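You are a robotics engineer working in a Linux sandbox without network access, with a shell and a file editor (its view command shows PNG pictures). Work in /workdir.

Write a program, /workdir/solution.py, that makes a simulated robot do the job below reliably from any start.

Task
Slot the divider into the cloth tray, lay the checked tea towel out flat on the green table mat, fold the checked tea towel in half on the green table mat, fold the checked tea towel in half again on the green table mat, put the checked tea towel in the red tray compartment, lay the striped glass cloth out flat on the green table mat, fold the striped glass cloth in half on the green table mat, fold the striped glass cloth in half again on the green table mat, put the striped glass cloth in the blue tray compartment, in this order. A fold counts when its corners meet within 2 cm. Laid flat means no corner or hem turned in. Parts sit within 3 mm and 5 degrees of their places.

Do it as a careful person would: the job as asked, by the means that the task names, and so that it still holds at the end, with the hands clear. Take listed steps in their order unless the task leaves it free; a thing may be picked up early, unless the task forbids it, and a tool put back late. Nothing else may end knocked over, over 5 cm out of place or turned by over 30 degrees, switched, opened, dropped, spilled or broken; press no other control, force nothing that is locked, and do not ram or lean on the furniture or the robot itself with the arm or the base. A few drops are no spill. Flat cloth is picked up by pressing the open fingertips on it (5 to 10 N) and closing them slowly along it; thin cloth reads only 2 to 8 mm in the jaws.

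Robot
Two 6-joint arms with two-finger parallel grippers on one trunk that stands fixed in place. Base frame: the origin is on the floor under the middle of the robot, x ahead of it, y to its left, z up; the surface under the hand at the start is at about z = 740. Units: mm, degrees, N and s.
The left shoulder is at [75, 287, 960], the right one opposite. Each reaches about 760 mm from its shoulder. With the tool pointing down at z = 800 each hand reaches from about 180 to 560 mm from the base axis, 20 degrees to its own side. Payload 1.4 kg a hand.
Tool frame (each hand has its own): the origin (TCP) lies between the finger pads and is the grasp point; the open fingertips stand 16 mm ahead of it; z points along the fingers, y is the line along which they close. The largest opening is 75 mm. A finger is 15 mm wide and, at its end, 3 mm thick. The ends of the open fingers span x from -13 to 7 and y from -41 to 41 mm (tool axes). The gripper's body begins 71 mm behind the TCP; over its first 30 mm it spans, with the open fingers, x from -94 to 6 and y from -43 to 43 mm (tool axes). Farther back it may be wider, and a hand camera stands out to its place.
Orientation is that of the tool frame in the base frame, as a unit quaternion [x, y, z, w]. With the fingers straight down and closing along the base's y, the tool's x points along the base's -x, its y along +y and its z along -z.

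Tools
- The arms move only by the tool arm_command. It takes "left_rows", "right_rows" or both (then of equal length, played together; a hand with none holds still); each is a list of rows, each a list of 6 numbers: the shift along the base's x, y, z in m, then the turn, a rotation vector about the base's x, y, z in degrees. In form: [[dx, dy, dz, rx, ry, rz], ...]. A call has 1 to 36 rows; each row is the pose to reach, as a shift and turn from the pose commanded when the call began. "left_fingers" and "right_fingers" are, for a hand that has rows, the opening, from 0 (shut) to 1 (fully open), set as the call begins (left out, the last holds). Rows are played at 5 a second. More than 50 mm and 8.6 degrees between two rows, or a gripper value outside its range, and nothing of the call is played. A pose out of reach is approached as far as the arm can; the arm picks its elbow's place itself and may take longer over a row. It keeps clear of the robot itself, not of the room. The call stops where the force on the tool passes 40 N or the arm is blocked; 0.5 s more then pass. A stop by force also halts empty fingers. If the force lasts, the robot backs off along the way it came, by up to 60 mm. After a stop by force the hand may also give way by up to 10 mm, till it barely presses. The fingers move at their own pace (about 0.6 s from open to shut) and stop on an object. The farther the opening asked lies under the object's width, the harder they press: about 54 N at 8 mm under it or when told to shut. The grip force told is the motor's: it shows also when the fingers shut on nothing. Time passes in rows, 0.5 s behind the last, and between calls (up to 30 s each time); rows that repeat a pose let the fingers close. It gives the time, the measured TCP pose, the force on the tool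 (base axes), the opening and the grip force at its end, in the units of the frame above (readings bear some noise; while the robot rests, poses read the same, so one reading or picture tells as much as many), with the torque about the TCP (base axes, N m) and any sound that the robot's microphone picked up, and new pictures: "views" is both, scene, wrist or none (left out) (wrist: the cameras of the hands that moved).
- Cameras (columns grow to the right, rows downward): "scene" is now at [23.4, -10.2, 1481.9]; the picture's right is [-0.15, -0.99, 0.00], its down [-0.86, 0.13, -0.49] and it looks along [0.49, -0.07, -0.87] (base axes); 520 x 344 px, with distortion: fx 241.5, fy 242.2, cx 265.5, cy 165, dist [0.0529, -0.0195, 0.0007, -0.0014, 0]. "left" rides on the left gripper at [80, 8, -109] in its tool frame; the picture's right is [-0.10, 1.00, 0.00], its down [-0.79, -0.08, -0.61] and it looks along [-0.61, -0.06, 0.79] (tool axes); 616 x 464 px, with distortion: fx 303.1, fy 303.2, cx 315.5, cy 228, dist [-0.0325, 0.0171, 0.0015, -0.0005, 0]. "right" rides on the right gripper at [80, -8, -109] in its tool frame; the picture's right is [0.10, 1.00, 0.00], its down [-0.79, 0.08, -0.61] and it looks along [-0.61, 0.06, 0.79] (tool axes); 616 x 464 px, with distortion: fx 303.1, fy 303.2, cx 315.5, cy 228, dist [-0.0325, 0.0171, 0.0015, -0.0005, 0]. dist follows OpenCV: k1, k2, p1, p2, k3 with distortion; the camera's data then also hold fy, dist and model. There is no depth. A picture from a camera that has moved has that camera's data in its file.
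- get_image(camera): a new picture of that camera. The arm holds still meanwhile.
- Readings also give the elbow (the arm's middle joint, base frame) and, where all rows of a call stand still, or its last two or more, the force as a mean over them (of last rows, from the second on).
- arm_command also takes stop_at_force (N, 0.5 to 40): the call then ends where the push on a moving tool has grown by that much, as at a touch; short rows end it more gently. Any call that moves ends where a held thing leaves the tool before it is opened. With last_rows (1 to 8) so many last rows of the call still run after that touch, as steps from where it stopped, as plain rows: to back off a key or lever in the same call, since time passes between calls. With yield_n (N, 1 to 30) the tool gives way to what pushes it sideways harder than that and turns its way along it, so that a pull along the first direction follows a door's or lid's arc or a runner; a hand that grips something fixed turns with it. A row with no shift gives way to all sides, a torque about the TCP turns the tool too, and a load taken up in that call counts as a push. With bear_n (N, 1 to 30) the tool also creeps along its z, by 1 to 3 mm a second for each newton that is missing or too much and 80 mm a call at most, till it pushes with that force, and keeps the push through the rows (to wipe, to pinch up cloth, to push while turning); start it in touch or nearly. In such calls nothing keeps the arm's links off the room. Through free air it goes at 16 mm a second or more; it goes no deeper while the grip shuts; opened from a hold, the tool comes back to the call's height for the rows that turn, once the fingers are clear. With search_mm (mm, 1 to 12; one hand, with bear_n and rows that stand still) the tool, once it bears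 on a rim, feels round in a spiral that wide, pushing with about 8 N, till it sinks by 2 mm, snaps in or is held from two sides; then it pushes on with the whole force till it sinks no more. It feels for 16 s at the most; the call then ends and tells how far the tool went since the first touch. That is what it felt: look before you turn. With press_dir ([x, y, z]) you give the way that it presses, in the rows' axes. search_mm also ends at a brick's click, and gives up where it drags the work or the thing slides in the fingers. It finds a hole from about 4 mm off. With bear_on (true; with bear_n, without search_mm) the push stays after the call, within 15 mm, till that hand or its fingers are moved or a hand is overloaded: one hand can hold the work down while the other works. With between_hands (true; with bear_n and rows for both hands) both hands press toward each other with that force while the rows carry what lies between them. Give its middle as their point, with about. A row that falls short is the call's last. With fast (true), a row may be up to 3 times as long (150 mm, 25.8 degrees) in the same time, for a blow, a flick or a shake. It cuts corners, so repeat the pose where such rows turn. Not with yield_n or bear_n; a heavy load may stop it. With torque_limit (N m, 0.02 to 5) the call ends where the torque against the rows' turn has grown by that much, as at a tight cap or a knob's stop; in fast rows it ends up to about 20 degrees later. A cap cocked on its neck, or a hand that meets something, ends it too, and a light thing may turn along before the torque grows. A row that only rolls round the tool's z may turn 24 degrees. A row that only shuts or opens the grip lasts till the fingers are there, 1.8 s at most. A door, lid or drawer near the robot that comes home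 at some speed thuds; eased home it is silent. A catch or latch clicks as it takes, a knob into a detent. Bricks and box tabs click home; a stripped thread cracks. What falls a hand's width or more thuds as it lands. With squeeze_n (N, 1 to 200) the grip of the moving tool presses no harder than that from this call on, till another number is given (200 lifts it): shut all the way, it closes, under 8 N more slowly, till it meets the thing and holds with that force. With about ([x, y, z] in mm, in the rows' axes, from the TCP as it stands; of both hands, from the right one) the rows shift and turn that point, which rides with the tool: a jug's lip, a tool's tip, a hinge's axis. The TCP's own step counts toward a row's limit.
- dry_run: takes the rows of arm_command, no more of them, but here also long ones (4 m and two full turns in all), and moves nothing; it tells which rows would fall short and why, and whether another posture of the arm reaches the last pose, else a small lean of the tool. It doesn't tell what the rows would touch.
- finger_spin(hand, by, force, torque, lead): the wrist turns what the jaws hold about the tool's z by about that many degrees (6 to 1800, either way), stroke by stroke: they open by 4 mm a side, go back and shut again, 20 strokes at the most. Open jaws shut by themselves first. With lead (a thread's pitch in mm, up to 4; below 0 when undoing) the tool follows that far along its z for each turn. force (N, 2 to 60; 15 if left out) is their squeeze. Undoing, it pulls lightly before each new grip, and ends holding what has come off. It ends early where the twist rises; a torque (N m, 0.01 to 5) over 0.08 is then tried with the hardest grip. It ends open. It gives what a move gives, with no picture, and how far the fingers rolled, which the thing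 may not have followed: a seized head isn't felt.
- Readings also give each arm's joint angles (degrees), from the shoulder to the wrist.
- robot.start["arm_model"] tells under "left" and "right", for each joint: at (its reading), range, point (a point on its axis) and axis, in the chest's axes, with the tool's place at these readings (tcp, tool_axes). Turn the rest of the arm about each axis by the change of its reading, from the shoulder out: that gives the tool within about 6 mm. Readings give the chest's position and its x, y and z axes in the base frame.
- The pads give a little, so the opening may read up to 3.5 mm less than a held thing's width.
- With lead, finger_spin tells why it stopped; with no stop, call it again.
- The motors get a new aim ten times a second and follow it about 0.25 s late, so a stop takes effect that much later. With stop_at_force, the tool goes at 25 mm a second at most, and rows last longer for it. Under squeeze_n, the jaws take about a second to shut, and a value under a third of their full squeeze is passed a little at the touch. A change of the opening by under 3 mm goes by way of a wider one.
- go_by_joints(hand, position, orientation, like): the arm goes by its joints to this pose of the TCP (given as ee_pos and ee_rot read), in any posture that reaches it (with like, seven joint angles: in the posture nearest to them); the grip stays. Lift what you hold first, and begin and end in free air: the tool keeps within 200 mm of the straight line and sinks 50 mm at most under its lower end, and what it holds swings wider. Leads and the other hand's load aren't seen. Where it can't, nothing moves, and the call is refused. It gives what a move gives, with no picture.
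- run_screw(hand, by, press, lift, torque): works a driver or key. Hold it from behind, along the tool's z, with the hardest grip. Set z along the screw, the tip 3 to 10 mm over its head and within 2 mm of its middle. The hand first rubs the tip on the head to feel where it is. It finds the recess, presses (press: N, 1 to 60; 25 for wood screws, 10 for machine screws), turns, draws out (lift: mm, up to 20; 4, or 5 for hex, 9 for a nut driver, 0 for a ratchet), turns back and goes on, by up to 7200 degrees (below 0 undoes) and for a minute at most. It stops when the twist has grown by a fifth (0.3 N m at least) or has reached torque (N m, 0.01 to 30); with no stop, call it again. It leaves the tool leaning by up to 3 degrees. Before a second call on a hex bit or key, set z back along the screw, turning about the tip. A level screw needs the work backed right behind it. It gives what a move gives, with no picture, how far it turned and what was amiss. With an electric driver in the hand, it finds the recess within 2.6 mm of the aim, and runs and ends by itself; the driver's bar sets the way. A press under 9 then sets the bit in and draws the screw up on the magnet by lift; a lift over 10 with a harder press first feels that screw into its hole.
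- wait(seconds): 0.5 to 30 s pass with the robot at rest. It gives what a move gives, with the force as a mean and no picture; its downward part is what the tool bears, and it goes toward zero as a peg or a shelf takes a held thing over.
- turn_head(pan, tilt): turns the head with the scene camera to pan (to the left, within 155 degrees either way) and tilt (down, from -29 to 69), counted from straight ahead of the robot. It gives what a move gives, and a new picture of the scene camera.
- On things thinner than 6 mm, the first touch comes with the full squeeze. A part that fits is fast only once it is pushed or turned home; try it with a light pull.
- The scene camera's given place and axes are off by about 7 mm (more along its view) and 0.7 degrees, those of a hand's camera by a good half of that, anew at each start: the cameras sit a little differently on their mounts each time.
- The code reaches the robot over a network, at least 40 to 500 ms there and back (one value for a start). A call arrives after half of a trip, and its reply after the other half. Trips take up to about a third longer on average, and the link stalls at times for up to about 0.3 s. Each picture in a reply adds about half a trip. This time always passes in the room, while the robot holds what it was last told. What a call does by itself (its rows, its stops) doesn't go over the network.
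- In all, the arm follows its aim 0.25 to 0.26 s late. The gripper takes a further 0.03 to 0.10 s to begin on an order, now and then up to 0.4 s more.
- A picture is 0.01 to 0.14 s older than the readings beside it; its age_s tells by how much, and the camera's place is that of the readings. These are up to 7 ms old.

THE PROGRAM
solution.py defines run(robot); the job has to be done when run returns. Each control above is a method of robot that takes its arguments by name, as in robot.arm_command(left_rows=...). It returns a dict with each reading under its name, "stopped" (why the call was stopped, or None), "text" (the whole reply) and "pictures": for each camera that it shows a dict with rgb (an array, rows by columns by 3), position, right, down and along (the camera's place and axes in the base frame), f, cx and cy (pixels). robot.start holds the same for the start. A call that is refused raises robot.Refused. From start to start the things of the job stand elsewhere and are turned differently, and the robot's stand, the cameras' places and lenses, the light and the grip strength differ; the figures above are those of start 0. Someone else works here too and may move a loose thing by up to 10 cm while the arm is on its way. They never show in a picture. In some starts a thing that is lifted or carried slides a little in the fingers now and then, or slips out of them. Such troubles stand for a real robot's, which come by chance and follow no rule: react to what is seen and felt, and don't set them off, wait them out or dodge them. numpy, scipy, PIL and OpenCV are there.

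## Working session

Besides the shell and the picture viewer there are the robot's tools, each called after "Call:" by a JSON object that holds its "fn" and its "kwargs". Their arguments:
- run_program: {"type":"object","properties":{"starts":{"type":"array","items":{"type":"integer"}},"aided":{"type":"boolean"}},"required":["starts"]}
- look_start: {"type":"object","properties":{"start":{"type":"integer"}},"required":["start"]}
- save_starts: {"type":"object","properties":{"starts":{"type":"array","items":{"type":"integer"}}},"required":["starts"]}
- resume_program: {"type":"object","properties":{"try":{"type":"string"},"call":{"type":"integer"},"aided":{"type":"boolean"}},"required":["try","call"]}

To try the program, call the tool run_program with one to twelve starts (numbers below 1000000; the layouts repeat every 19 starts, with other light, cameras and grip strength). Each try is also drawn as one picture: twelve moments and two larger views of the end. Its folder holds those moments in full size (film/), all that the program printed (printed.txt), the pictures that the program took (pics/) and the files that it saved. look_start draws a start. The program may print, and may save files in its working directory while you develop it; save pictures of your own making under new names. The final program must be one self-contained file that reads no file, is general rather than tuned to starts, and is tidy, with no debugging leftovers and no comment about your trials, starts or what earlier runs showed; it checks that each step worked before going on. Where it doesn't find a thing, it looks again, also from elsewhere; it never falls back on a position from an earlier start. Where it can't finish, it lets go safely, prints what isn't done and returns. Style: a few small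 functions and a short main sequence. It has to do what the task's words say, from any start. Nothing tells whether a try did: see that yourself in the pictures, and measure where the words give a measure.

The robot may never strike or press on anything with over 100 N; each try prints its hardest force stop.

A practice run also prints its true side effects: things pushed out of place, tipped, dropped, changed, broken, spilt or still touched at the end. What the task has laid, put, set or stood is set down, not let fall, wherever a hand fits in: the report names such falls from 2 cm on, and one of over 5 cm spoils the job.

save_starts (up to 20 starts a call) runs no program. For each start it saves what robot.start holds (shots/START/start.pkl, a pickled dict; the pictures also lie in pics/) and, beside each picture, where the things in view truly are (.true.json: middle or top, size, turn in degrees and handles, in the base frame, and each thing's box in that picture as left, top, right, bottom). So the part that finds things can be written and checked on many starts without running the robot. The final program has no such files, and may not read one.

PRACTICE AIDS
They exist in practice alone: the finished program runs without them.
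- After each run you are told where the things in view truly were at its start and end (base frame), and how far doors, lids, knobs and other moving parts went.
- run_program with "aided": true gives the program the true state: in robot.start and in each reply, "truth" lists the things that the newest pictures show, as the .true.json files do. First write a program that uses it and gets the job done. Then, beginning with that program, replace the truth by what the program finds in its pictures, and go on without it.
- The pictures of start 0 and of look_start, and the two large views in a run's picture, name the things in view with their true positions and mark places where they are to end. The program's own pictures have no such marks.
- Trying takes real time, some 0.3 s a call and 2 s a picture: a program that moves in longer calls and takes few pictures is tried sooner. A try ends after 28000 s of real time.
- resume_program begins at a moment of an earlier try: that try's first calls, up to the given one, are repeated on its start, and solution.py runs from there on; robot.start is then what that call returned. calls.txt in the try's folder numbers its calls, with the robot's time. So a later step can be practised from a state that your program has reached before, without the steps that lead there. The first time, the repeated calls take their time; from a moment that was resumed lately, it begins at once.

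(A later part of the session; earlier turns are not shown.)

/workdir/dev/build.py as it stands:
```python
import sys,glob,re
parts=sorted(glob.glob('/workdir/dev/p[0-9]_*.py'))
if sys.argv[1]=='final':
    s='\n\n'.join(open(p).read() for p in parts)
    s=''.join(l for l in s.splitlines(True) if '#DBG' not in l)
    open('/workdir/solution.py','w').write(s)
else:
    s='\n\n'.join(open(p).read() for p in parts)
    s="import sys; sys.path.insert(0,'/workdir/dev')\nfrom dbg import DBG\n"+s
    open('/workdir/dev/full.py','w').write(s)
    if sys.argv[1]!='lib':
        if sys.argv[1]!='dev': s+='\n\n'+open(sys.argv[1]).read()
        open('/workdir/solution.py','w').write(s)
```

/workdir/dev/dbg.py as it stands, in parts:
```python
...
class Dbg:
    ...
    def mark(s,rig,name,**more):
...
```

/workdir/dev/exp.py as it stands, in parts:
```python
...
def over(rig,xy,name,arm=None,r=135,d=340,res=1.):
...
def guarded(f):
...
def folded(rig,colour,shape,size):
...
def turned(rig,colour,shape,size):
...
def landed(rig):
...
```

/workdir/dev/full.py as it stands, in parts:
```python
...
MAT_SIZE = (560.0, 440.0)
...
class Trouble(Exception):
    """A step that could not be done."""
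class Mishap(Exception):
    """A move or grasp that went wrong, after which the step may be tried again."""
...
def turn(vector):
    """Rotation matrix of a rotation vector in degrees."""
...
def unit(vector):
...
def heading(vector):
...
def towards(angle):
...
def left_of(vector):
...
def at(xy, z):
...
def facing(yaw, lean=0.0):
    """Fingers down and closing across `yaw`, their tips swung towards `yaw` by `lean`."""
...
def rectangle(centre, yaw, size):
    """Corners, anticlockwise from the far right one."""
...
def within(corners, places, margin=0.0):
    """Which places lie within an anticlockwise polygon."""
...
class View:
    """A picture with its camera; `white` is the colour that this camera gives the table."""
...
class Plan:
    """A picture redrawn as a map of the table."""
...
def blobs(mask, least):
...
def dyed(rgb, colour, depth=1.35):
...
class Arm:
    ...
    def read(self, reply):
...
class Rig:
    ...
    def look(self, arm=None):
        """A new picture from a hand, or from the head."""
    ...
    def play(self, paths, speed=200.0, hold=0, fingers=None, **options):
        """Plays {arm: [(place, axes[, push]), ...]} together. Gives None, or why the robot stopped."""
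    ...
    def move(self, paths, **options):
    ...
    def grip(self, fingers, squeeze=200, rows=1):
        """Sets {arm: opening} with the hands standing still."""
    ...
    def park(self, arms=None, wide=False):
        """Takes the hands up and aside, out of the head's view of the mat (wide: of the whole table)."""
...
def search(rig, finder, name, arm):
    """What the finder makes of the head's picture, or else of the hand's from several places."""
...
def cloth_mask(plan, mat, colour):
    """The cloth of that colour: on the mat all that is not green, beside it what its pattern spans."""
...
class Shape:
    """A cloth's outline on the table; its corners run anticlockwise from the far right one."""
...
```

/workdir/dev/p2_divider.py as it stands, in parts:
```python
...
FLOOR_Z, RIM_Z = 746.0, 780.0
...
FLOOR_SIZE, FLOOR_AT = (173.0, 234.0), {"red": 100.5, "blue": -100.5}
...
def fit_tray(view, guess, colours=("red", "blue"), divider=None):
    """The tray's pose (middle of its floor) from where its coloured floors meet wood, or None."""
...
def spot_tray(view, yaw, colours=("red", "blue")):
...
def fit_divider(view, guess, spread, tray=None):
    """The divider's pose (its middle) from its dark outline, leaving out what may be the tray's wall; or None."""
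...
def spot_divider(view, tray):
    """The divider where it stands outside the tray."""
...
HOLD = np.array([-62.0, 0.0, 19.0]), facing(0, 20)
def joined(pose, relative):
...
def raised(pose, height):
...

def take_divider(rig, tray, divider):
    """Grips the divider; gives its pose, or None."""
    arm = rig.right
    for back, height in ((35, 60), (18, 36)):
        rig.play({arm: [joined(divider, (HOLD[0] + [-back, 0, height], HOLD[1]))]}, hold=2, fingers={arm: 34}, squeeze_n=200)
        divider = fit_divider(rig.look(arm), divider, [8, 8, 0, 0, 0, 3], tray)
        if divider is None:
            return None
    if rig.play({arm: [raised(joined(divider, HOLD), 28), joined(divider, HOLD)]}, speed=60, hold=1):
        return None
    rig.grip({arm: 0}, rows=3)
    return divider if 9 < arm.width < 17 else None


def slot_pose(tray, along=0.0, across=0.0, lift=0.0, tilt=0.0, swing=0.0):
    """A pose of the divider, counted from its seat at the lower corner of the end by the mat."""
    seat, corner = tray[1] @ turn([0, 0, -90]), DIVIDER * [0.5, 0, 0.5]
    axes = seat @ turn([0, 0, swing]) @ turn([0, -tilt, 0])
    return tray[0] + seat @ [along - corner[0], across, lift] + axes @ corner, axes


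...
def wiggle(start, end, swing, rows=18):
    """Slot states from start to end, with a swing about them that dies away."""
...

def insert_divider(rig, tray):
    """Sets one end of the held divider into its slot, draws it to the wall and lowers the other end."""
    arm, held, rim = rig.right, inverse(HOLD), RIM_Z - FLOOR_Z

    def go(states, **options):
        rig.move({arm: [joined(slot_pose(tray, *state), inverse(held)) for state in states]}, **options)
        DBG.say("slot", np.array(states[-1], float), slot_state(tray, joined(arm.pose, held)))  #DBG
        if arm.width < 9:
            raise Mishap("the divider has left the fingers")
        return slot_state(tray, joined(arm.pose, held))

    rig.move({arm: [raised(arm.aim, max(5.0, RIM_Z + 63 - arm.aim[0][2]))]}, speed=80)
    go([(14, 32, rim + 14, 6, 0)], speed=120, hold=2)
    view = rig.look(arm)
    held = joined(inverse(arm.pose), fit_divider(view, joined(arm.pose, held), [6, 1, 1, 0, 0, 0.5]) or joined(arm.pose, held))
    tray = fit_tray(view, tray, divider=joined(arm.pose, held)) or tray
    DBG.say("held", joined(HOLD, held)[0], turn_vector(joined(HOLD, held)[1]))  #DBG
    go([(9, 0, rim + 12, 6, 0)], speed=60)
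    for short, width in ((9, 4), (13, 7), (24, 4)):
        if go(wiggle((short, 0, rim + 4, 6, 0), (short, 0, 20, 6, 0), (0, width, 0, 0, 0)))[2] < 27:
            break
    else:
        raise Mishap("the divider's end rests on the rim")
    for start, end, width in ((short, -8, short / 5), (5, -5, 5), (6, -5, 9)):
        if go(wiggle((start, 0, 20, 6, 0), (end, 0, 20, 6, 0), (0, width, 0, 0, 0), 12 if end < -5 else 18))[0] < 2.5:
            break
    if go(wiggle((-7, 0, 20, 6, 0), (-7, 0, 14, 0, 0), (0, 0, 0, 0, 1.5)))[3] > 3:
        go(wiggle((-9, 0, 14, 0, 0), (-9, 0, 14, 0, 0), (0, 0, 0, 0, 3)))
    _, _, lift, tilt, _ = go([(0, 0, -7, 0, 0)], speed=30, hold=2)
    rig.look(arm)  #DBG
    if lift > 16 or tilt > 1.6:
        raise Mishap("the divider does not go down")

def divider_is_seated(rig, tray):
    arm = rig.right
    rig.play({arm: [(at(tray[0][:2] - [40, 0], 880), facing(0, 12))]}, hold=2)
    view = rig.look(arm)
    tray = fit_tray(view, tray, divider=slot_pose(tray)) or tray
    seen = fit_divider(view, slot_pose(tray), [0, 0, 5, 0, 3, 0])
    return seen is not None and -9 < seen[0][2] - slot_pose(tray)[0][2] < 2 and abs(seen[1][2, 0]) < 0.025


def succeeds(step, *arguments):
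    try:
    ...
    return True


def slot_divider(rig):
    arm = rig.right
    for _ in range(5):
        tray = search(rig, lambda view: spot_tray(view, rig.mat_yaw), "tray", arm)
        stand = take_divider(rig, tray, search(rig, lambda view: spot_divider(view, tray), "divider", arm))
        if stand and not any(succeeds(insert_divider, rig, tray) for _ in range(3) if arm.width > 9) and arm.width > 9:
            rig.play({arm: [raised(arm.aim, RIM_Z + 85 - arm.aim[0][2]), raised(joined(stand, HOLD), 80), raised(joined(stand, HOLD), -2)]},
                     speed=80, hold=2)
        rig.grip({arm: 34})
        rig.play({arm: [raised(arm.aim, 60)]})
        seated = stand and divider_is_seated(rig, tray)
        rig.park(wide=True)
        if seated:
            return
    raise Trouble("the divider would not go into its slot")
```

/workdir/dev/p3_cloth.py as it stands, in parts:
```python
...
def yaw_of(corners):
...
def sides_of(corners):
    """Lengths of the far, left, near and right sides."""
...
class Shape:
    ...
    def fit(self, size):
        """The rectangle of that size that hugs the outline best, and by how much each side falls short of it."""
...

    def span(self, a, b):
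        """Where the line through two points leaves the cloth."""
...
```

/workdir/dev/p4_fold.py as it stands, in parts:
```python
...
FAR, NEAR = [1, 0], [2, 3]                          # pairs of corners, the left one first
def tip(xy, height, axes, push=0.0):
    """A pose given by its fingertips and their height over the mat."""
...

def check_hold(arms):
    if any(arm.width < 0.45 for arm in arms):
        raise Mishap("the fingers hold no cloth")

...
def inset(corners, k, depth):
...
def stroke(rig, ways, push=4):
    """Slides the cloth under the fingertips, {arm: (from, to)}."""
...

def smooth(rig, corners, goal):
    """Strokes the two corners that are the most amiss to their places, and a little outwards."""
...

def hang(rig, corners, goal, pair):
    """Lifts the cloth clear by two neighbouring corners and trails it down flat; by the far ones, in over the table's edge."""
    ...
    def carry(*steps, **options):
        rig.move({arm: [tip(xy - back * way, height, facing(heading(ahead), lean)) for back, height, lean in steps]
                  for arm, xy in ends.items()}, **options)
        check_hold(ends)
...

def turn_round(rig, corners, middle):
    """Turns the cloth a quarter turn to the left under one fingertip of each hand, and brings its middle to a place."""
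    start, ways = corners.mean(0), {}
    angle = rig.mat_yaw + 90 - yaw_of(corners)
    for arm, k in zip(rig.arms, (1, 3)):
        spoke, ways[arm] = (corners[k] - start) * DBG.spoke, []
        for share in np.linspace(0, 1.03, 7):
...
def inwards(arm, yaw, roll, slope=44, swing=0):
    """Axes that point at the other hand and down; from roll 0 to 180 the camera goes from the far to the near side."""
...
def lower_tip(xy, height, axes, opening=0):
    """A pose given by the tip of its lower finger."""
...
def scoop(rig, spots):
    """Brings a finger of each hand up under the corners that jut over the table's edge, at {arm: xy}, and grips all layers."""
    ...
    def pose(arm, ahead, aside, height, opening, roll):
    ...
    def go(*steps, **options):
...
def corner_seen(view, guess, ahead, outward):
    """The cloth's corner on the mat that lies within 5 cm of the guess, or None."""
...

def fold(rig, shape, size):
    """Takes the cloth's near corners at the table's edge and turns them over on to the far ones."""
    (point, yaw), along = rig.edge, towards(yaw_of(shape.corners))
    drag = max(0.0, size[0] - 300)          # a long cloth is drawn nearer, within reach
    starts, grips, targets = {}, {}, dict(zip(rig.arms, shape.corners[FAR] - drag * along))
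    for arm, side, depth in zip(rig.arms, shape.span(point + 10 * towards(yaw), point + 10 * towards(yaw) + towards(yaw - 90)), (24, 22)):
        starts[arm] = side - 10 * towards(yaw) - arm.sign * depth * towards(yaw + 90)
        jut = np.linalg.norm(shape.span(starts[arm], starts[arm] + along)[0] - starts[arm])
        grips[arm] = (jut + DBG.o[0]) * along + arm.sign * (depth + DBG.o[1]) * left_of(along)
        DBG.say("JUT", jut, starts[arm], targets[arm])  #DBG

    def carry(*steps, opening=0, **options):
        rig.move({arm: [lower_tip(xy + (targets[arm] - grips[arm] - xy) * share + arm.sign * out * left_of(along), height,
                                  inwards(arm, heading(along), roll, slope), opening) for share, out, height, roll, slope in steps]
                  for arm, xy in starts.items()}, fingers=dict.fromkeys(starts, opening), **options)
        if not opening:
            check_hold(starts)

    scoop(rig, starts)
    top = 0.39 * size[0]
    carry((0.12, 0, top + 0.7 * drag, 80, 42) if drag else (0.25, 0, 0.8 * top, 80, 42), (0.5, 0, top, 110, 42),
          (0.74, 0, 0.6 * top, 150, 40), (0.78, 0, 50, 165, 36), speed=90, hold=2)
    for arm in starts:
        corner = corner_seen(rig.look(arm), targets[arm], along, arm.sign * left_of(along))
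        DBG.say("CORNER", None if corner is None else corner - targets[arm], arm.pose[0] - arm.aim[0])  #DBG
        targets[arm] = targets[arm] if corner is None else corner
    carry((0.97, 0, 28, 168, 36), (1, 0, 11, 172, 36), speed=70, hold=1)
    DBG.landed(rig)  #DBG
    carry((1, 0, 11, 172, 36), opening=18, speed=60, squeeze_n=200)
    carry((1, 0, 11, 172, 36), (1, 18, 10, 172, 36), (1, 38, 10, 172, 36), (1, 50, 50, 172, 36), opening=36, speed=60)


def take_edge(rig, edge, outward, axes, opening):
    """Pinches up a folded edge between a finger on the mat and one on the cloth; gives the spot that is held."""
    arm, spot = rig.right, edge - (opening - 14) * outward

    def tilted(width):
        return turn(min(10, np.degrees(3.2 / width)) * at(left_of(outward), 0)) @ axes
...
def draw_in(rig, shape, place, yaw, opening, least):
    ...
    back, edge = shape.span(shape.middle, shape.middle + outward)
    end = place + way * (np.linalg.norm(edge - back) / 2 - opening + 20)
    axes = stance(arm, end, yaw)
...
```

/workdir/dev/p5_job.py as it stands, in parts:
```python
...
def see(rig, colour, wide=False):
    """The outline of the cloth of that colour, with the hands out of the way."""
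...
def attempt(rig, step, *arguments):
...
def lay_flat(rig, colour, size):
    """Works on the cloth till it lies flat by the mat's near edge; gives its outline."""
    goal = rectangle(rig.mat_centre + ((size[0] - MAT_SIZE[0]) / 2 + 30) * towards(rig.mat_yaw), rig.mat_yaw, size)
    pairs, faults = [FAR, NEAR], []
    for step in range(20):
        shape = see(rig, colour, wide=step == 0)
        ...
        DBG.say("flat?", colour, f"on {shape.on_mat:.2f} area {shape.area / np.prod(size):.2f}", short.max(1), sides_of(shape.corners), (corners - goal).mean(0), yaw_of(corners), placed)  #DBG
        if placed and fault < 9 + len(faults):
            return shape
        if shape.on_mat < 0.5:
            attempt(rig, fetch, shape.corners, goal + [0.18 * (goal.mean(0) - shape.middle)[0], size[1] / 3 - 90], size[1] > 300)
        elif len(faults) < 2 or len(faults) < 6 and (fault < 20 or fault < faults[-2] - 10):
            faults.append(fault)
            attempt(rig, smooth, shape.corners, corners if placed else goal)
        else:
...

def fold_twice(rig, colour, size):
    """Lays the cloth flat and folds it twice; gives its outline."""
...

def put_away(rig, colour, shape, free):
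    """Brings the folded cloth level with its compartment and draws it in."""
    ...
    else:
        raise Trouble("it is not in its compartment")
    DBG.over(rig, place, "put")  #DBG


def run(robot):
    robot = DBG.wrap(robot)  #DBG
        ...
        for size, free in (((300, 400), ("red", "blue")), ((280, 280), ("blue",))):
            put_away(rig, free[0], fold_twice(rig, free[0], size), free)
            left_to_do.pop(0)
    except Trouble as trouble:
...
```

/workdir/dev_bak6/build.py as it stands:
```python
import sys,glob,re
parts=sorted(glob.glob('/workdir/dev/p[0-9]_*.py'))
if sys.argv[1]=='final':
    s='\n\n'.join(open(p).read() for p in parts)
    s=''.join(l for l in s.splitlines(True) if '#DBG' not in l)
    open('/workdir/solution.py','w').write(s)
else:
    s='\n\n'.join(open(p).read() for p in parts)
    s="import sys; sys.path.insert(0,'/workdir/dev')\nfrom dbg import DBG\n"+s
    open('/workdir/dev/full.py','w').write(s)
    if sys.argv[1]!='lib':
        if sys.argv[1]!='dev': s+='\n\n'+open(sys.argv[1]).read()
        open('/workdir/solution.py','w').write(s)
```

View /workdir/v.png

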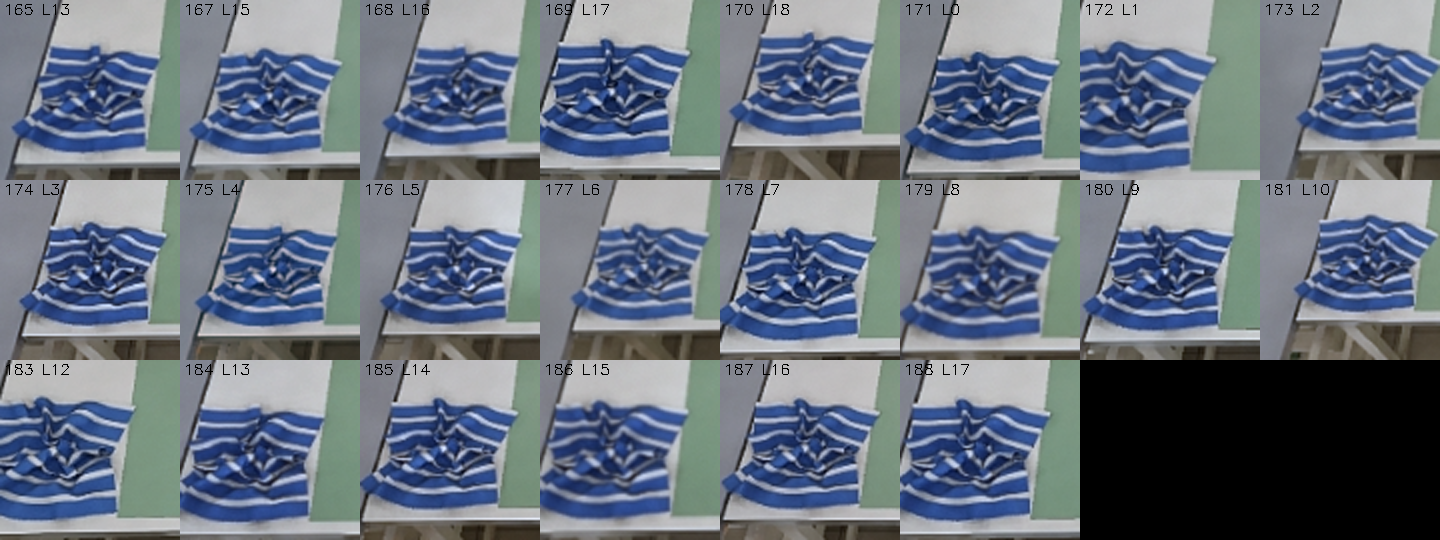

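```bash
cd /workdir && cp -r dev dev_bak7 && python3 - <<'E'
def sub(s,a,b):
    assert s.count(a)==1,(s.count(a),a); return s.replace(a,b)
# ---- divider
p='dev/p2_divider.py'; s=open(p).read()
i=s.index('def take_divider'); j=s.index('def slot_pose')
s=s[:i]+'''def near_divider(rig, tray, divider):
    """Brings the hand up to the standing divider; gives its pose as seen from there, or None."""
    arm = rig.right
    for back, height in ((35, 60), (18, 36)):
        if divider:
            rig.play({arm: [joined(divider, (HOLD[0] + [-back, 0, height], HOLD[1]))]}, hold=2, fingers={arm: 34}, squeeze_n=200)
            divider = fit_divider(rig.look(arm), divider, [8, 8, 0, 0, 0, 3], tray)
    return divider


def grip_divider(rig, divider):
    arm, hold = rig.right, joined(divider, HOLD)
    if rig.play({arm: [raised(hold, 30)]}, fingers={arm: 34}) or rig.play({arm: [hold]}, speed=60, hold=1):
        return False
    rig.grip({arm: 0}, rows=3)
    return 9 < arm.width < 17


'''+s[j:]
s=sub(s,'''def insert_divider(rig, tray):
    """Sets one end of the held divider into its slot, draws it to the wall and lowers the other end."""''','''def insert_divider(rig, tray, short):
    """Lowers one end of the held divider so far short of the wall, draws it into its slot and lowers the other end."""''')
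s=sub(s,'''    go([(9, 0, rim + 12, 6, 0)], speed=60)
    for short, width in ((9, 4), (13, 7), (24, 4)):
        if go(wiggle((short, 0, rim + 4, 6, 0), (short, 0, 20, 6, 0), (0, width, 0, 0, 0)))[2] < 27:
            break
    else:
        raise Mishap("the divider's end rests on the rim")
''','''    go([(short, 0, rim + 12, 6, 0)], speed=60)
    if go(wiggle((short, 0, rim + 4, 6, 0), (short, 0, 20, 6, 0), (0, 4, 0, 0, 0)))[2] > 21.5:
        raise Mishap("the divider's end rests on the rim")
''')
i=s.index('def divider_is_seated'); j=s.index('def succeeds')
s=s[:i]+'''def divider_in_slot(rig, tray):
    """The pose of the divider where it sits or leans in its slot, or None; and whether it is fully down."""
    arm = rig.right
    rig.play({arm: [(at(tray[0][:2] - [40, 0], 880), facing(0, 12))]}, hold=2)
    view = rig.look(arm)
    seat = slot_pose(fit_tray(view, tray, divider=slot_pose(tray)) or tray)
    seen = fit_divider(view, seat, [0, 0, 5, 0, 3, 0])
    return seen, seen is not None and -9 < seen[0][2] - seat[0][2] < 2 and abs(seen[1][2, 0]) < 0.025


'''+s[j:]
i=s.index('def slot_divider')
s=s[:i]+'''def slot_divider(rig):
    arm, leaning = rig.right, None
    for short in (9, 15, 12, 20, 9, 15):
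        tray = search(rig, lambda view: spot_tray(view, rig.mat_yaw), "tray", arm)
        if not leaning:
            stand = near_divider(rig, tray, search(rig, lambda view: spot_divider(view, tray), "divider", arm))
        taken = stand and grip_divider(rig, leaning or stand)
        if taken and not succeeds(insert_divider, rig, tray, short) and arm.width > 9:
            rig.play({arm: [raised(arm.aim, RIM_Z + 85 - arm.aim[0][2]), raised(joined(stand, HOLD), 80), raised(joined(stand, HOLD), -2)]},
                     speed=80, hold=2)
            taken = False
        rig.grip({arm: 34})
        rig.play({arm: [raised(arm.aim, 60)]})
        leaning, seated = divider_in_slot(rig, tray) if taken else (None, False)
        rig.park(wide=True)
        if seated:
            return
    raise Trouble("the divider would not go into its slot")
'''
open(p,'w').write(s)

# ---- seeing
p='dev/p3_cloth.py'; s=open(p).read()
s=sub(s,'''    def span(self, a, b):''','''    def matches(self, size, slack):
        corners, short = self.fit(size)
        return short.max() < slack and within(corners, self.border, -slack).all()

    def span(self, a, b):''')
open(p,'w').write(s)

# ---- handling
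p='dev/p4_fold.py'; s=open(p).read()
i=s.index('def smooth'); j=s.index('def hang')
s=s[:i]+'''def smooth(rig, corners, goal, firmly):
    """Strokes the two corners that are the most amiss to their places, and a little outwards; firmly, those of a short side."""
    amiss, short = goal - corners, sides_of(goal) - sides_of(corners)
    need = np.linalg.norm(amiss, axis=1) + (amiss * (goal - goal.mean(0))).sum(1) / 250
    pair, push, spread = max((NEAR, FAR, [1, 3], [2, 0]), key=lambda pair: need[pair].sum()), 4, 7
    if firmly and short.max() > 12:
        pair, push, spread = (FAR, [1, 2], NEAR, [3, 0])[short.argmax()], 7, 12
    stroke(rig, {arm: (inset(corners, k, 12), inset(goal, k, 11) + unit(amiss[k]) * min(4, np.linalg.norm(amiss[k]) / 2)
                       + spread * unit(goal[k] - goal[other])) for arm, k, other in zip(rig.arms, pair, pair[::-1])}, push)


'''+s[j:]
s=sub(s,'''        rig.move({arm: [tip(xy - back * way, height, facing(heading(ahead), lean)) for back, height, lean in steps]
                  for arm, xy in ends.items()}, **options)''','''        rig.move({arm: [tip(xy - back * way, height, turn(at(-arm.sign * ahead, 0) * min(15, height // 15)) @ facing(heading(ahead), lean))
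                        for back, height, lean in steps] for arm, xy in ends.items()}, **options)''')
s=sub(s,'''def turn_round(rig, corners, middle):
    """Turns the cloth a quarter turn to the left under one fingertip of each hand, and brings its middle to a place."""
    start, ways = corners.mean(0), {}
    angle = rig.mat_yaw + 90 - yaw_of(corners)
''','''def turn_round(rig, corners):
    """Turns the cloth a quarter turn to the left, by the mat's near edge, under one fingertip of each hand."""
    start, angle, ways = corners.mean(0), rig.mat_yaw + 90 - yaw_of(corners), {}
    middle = rig.mat[NEAR].mean(0) + (sides_of(corners).max() / 2 + 18) * towards(rig.mat_yaw) + 12 * towards(rig.mat_yaw + 90)
''')
s=sub(s,"(corners[k] - start) * DBG.spoke","(corners[k] - start) * 0.7")
i=s.index('def fold('); j=s.index('def take_edge')
s=s[:i]+'''def fold(rig, shape, size):
    """Takes the cloth's near corners at the table's edge and turns them over on to the far ones; where one slips, lays them back."""
    (point, yaw), along = rig.edge, towards(yaw_of(shape.corners))
    drag, top = max(0.0, size[0] - 300), 0.39 * size[0]         # a long cloth is drawn nearer, within reach
    starts, grips, targets = {}, {}, dict(zip(rig.arms, shape.corners[FAR] - drag * along))
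    for arm, side, depth in zip(rig.arms, shape.span(point + 10 * towards(yaw), point + 10 * towards(yaw) + towards(yaw - 90)), (24, 22)):
        starts[arm] = side - 10 * towards(yaw) - arm.sign * depth * towards(yaw + 90)
        jut = np.linalg.norm(shape.span(starts[arm], starts[arm] + along)[0] - starts[arm])
        grips[arm] = (jut + 1) * along + arm.sign * depth * left_of(along)
        DBG.say("JUT", jut, starts[arm], targets[arm])  #DBG

    def carry(*steps, opening=0, **options):
        stop = rig.play({arm: [lower_tip(xy + (targets[arm] - grips[arm] - xy) * share + arm.sign * out * left_of(along), height,
                                         inwards(arm, heading(along), roll, slope), opening) for share, out, height, roll, slope in steps]
                         for arm, xy in starts.items()}, fingers=dict.fromkeys(starts, opening), **options)
        return not stop and holding(starts)

    def release(share, roll):
        carry((share, 0, 11, roll, 36), opening=18, speed=60, squeeze_n=200)
        carry(*[(share, out, height, roll, 36) for out, height in ((0, 11), (18, 10), (38, 10), (50, 50))], opening=36, speed=60)

    scoop(rig, starts)
    if not (holding(starts) and carry((0.12, 0, top + 0.7 * drag, 80, 42) if drag else (0.25, 0, 0.8 * top, 80, 42), (0.5, 0, top, 110, 42),
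                                      (0.74, 0, 0.6 * top, 150, 40), (0.78, 0, 50, 165, 36), speed=90, hold=2)):
        carry((0.15, 0, 70, 80, 42), (0.08, 0, 11, 60, 36), speed=90)
        release(0.08, 60)
        raise Mishap("a corner has slipped")
    for arm in starts:
        corner = corner_seen(rig.look(arm), targets[arm], along, arm.sign * left_of(along))
        DBG.say("CORNER", None if corner is None else corner - targets[arm], arm.pose[0] - arm.aim[0])  #DBG
        targets[arm] = targets[arm] if corner is None else corner
    carry((0.97, 0, 28, 168, 36), (1, 0, 11, 172, 36), speed=70, hold=1)
    DBG.landed(rig)  #DBG
    release(1, 172)


'''+s[j:]
s=sub(s,'''def check_hold(arms):
    if any(arm.width < 0.45 for arm in arms):
''','''def holding(arms):
    return all(arm.width > 0.45 for arm in arms)


def check_hold(arms):
    if not holding(arms):
''')
s=sub(s,"/ 2 - opening + 20)","/ 2 - opening + 29)")
open(p,'w').write(s)

# ---- job
p='dev/p5_job.py'; s=open(p).read()
s=sub(s,"for step in range(20):","for step in range(28):")
s=sub(s,"fault < 9 + len(faults):","fault < 9 + min(len(faults), 6):")
s=sub(s,"size[1] > 300)\n","size[1] > 300 or step > 0)\n        elif sides_of(shape.corners)[1::2].min() > size[0] + 60:\n            attempt(rig, turn_round, shape.corners)\n")
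s=sub(s,"elif len(faults) < 2 or len(faults) < 6 and (fault < 20 or fault < faults[-2] - 10):","elif len(faults) < 4 or len(faults) < 9 and (fault < 20 or fault < faults[-2] - 8):")
s=sub(s,"corners if placed else goal)","corners if placed else goal, len(faults) > 2)")
s=sub(s,"rig.mat_centre + ((size[0] - MAT_SIZE[0]) / 2 + 30) * towards(rig.mat_yaw)","rig.mat[NEAR].mean(0) + (size[0] / 2 + 30) * towards(rig.mat_yaw)")
i=s.index('def fold_twice'); j=s.index('def put_away')
s=s[:i]+'''def fold_in_half(rig, colour, shape, size):
    """Folds the cloth, which measures `size` ahead and across, so as to halve its long side; gives its new outline and size."""
    long, short = max(size), min(size)
    for _ in range(3):
        if size[1] > size[0]:
            attempt(rig, turn_round, shape.corners)
            shape = see(rig, colour)
            DBG.turned(rig, colour, shape, size[::-1])  #DBG
        if shape.matches((long, short), 25) and attempt(rig, jut_out, colour, shape) and attempt(rig, fold, shape, (long, short)):
            shape = see(rig, colour)
            DBG.folded(rig, colour, shape, (long / 2, short))  #DBG
            if shape.matches((long / 2, short), 22):
                return shape, (long / 2, short)
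        size = (long, short) if long <= 300 else size
        shape = lay_flat(rig, colour, size)
    raise Trouble("it would not fold")


def overhang(view, place, yaw, colour):
    """Where the cloth lies out over its compartment's walls, or None."""
    plan = Plan(view, RIM_Z, box=(place[0] - 160, place[0] + 160, place[1] - 130, place[1] + 300))
    outside = blobs(dyed(plan.rgb, colour, 1.6) & ~within(rectangle(place, yaw, FLOOR_SIZE), plan.places, -10), 15)
    DBG.say("OVER", outside.sum() * 4)  #DBG
    DBG.img("over", np.where(outside[..., None], [0, 255, 255], plan.rgb).astype(np.uint8)[::-1, ::-1])  #DBG
    return plan.places[outside].mean(0) if outside.sum() * plan.step ** 2 > 400 else None


'''+s[j:]
i=s.index('    else:\n        raise Trouble("it is not in its'); j=s.index('def run(')
s=s[:i]+'''    else:
        raise Trouble("it cannot be taken up")
    DBG.over(rig, place, "put")  #DBG
    for _ in range(4):
        rig.park(wide=True)
        rest = overhang(rig.look(), place, yaw, colour)
        if rest is None:
            return
        attempt(rig, stroke, {rig.right: (place + 50 * unit(rest - place), place + 10 * unit(rest - place))})
    raise Trouble("it is not all in its compartment")


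'''+s[j:]
s=sub(s,'''            put_away(rig, free[0], fold_twice(rig, free[0], size), free)
''','''            colour = free[0]
            shape = lay_flat(rig, colour, size)
            DBG.mark(rig, "flat" + colour)  #DBG
            shape, size = fold_in_half(rig, colour, shape, size)
            shape, size = fold_in_half(rig, colour, shape, size)
            put_away(rig, colour, shape, free)
''')
open(p,'w').write(s)
E
sed -n '/^def lay_flat/,$p' dev/p5_job.py; grep -n "rig.mat\[2:\]" dev/p*.py; ls dev/lock | wc -l
```

```text
def lay_flat(rig, colour, size):
    """Works on the cloth till it lies flat by the mat's near edge; gives its outline."""
    goal = rectangle(rig.mat[NEAR].mean(0) + (size[0] / 2 + 30) * towards(rig.mat_yaw), rig.mat_yaw, size)
    pairs, faults = [FAR, NEAR], []
    for step in range(28):
        shape = see(rig, colour, wide=step == 0)
        corners, short = shape.fit(size)
        placed = np.linalg.norm(corners - goal, axis=1).max() < 20 and within(rig.mat, corners, 4).all()
        fault = max(short.max(), (np.tile(size[::-1], 2) - sides_of(shape.corners)).max())
        DBG.say("flat?", colour, f"on {shape.on_mat:.2f} area {shape.area / np.prod(size):.2f}", short.max(1), sides_of(shape.corners), (corners - goal).mean(0), yaw_of(corners), placed)  #DBG
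        if placed and fault < 9 + min(len(faults), 6):
            return shape
        if shape.on_mat < 0.5:
            attempt(rig, fetch, shape.corners, goal + [0.18 * (goal.mean(0) - shape.middle)[0], size[1] / 3 - 90], size[1] > 300 or step > 0)
        elif sides_of(shape.corners)[1::2].min() > size[0] + 60:
            attempt(rig, turn_round, shape.corners)
        elif len(faults) < 4 or len(faults) < 9 and (fault < 20 or fault < faults[-2] - 8):
            faults.append(fault)
            attempt(rig, smooth, shape.corners, corners if placed else goal, len(faults) > 2)
        else:
            attempt(rig, hang, shape.corners, goal, pairs[0])
            pairs, faults = pairs[::-1], []
    raise Trouble("it would not lie flat")


def jut_out(rig, colour, shape):
    """Slides the cloth till its near hem juts a little over the table's edge."""
    point, yaw = rig.edge
    ahead, aside, wide = towards(yaw), towards(yaw + 90), sides_of(shape.corners)[2] > 240
    point = point + (28 if wide else 5) * aside
    for _ in range(5):
        lie = yaw_of(shape.corners)
        hem = np.array([shape.span(xy := inset(shape.corners, k, 25), xy + towards(lie))[0] for k in NEAR])
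        juts, lie = (point - hem) @ ahead, (lie + heading(hem[1] - hem[0]) + 90) / 2
        DBG.say("JUTS", juts, lie, hem.mean(0))  #DBG
        if np.abs(juts - 22).max() < 5 and abs((hem.mean(0) - point) @ aside) < 12:
            return
        if wide:
            reach = np.linalg.norm(hem[0] - hem[1]) / 2 + 3
            ways = {arm: (xy + 50 * towards(lie), point + 28 * ahead + arm.sign * reach * aside) for arm, xy in zip(rig.arms, hem)}
            stroke(rig, {arm: (start, end + 7 * unit(end - start)) for arm, (start, end) in ways.items()})
        else:
            slide(rig, (hem.mean(0) + 70 * towards(lie), lie), (point + 46 * ahead, yaw))
        shape.follow(see(rig, colour), rig.mat)


def fold_in_half(rig, colour, shape, size):
    """Folds the cloth, which measures `size` ahead and across, so as to halve its long side; gives its new outline and size."""
    long, short = max(size), min(size)
    for _ in range(3):
        if size[1] > size[0]:
            attempt(rig, turn_round, shape.corners)
            shape = see(rig, colour)
            DBG.turned(rig, colour, shape, size[::-1])  #DBG
        if shape.matches((long, short), 25) and attempt(rig, jut_out, colour, shape) and attempt(rig, fold, shape, (long, short)):
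            shape = see(rig, colour)
            DBG.folded(rig, colour, shape, (long / 2, short))  #DBG
            if shape.matches((long / 2, short), 22):
                return shape, (long / 2, short)
        size = (long, short) if long <= 300 else size
        shape = lay_flat(rig, colour, size)
    raise Trouble("it would not fold")


def overhang(view, place, yaw, colour):
    """Where the cloth lies out over its compartment's walls, or None."""
    plan = Plan(view, RIM_Z, box=(place[0] - 160, place[0] + 160, place[1] - 130, place[1] + 300))
    outside = blobs(dyed(plan.rgb, colour, 1.6) & ~within(rectangle(place, yaw, FLOOR_SIZE), plan.places, -10), 15)
    DBG.say("OVER", outside.sum() * 4)  #DBG
    DBG.img("over", np.where(outside[..., None], [0, 255, 255], plan.rgb).astype(np.uint8)[::-1, ::-1])  #DBG
    return plan.places[outside].mean(0) if outside.sum() * plan.step ** 2 > 400 else None


def put_away(rig, colour, shape, free):
    """Brings the folded cloth level with its compartment and draws it in."""
    rig.park(wide=True)
    tray = search(rig, lambda view: spot_tray(view, rig.mat_yaw, free), "tray", rig.right)
    place, yaw = (tray[0] + tray[1][:, 0] * FLOOR_AT[colour])[:2], heading(tray[1][:, 0])
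    for opening, least in ((56, 2.6), (64, 2.6), (64, 0.5)):
        if abs((shape.middle - place) @ towards(yaw)) > 25 or (shape.middle - place) @ towards(yaw + 90) < 270:
            attempt(rig, slide, (shape.corners.mean(0), yaw_of(shape.corners)), (place + 300 * towards(yaw + 90), yaw))
            shape = see(rig, colour)
        if attempt(rig, draw_in, shape, place, yaw, opening, least):
            break
        shape = see(rig, colour)
    else:
        raise Trouble("it cannot be taken up")
    DBG.over(rig, place, "put")  #DBG
    for _ in range(4):
        rig.park(wide=True)
        rest = overhang(rig.look(), place, yaw, colour)
        if rest is None:
            return
        attempt(rig, stroke, {rig.right: (place + 50 * unit(rest - place), place + 10 * unit(rest - place))})
    raise Trouble("it is not all in its compartment")


def run(robot):
    robot = DBG.wrap(robot)  #DBG
    rig, left_to_do = Rig(robot), ["the divider", "the checked tea towel", "the striped glass cloth"]
    try:
        rig.park(wide=True)
        find_mat(rig)
        for arm in rig.arms:
            calibrate(rig, arm)
            rig.park(wide=True)
        find_edge(rig)
        rig.park(wide=True)
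        DBG.mark(rig, "cal")  #DBG
        slot_divider(rig)
        left_to_do.pop(0)
        for size, free in (((300, 400), ("red", "blue")), ((280, 280), ("blue",))):
            colour = free[0]
            shape = lay_flat(rig, colour, size)
            DBG.mark(rig, "flat" + colour)  #DBG
            shape, size = fold_in_half(rig, colour, shape, size)
            shape, size = fold_in_half(rig, colour, shape, size)
            put_away(rig, colour, shape, free)
            left_to_do.pop(0)
    except Trouble as trouble:
        let_go(rig)
        print(f"Not done: {', '.join(left_to_do)} ({trouble}).")
        DBG.say("TROUBLE", trouble)  #DBG
    rig.park(wide=True)
dev/p1_core.py:535:    arm, near, ahead = rig.right, rig.mat[2:].mean(0), towards(rig.mat_yaw)
125
```

```bash
cd /workdir && python3 - <<'E'
def sub(s,a,b):
    assert s.count(a)==1,(s.count(a),a); return s.replace(a,b)
p='dev/p5_job.py'; s=open(p).read()
s=sub(s,"elif sides_of(shape.corners)[1::2].min() > size[0] + 60:","elif size[0] != size[1] and shape.matches(size[::-1], 30):")
s=sub(s,"point + 28 * ahead","point + 23 * ahead")
s=sub(s,"point + 46 * ahead","point + 43 * ahead")
open(p,'w').write(s)
E
cat > dev/e45.py <<'E'
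exec(open('/workdir/dev/exp.py').read())
run=guarded(run)
E
python3 dev/build.py dev/e45.py; python3 -m pyflakes dev/full.py 2>/dev/null | head; python3 - <<'E'
exec(open('/workdir/dev/full.py').read())
import pickle,glob
# offline check of matches() and overhang() on stored views
def load(f):
    d=pickle.load(open(f,'rb')); v=View.__new__(View); v.__dict__.update(d); return v,d['mat']
import re
for r in ('078_start181','078_start188','078_start178'):
    fs=sorted(glob.glob(f'/workdir/runs/{r}/v_*_scene.pkl')); log=open(f'/workdir/runs/{r}/log.txt').read()
    n=int(re.search(r'\[(\d+) \d+s\] flat\? blue',log)[1]); v,mat=load(f'/workdir/runs/{r}/v_{n:03d}_scene.pkl')
    t=[m for m in re.finditer(r'\[(\d+) \d+s\] tray \[ *(\S+) +(\S+) +\S+ *\] \[ *\S+ +\S+ +(\S+) *\]',log) if int(m[1])<n][-1]
    yaw=float(t[4]); place=np.array([float(t[2]),float(t[3])])+100.5*towards(yaw)
    print(r,place,overhang(v,place,yaw,'red'))
    p=Plan(v); s=Shape(p,cloth_mask(p,mat,'blue'),mat); print(s.matches((280,280),25))
E
```

```text
[0 0s] OVER 0
078_start181 [ 655.6 -432. ] None
False
[0 0s] OVER 956
078_start188 [ 615.5 -433.9] [ 594.3 -283. ]
False
[0 0s] OVER 0
078_start178 [ 626.1 -421.2] None
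False
```

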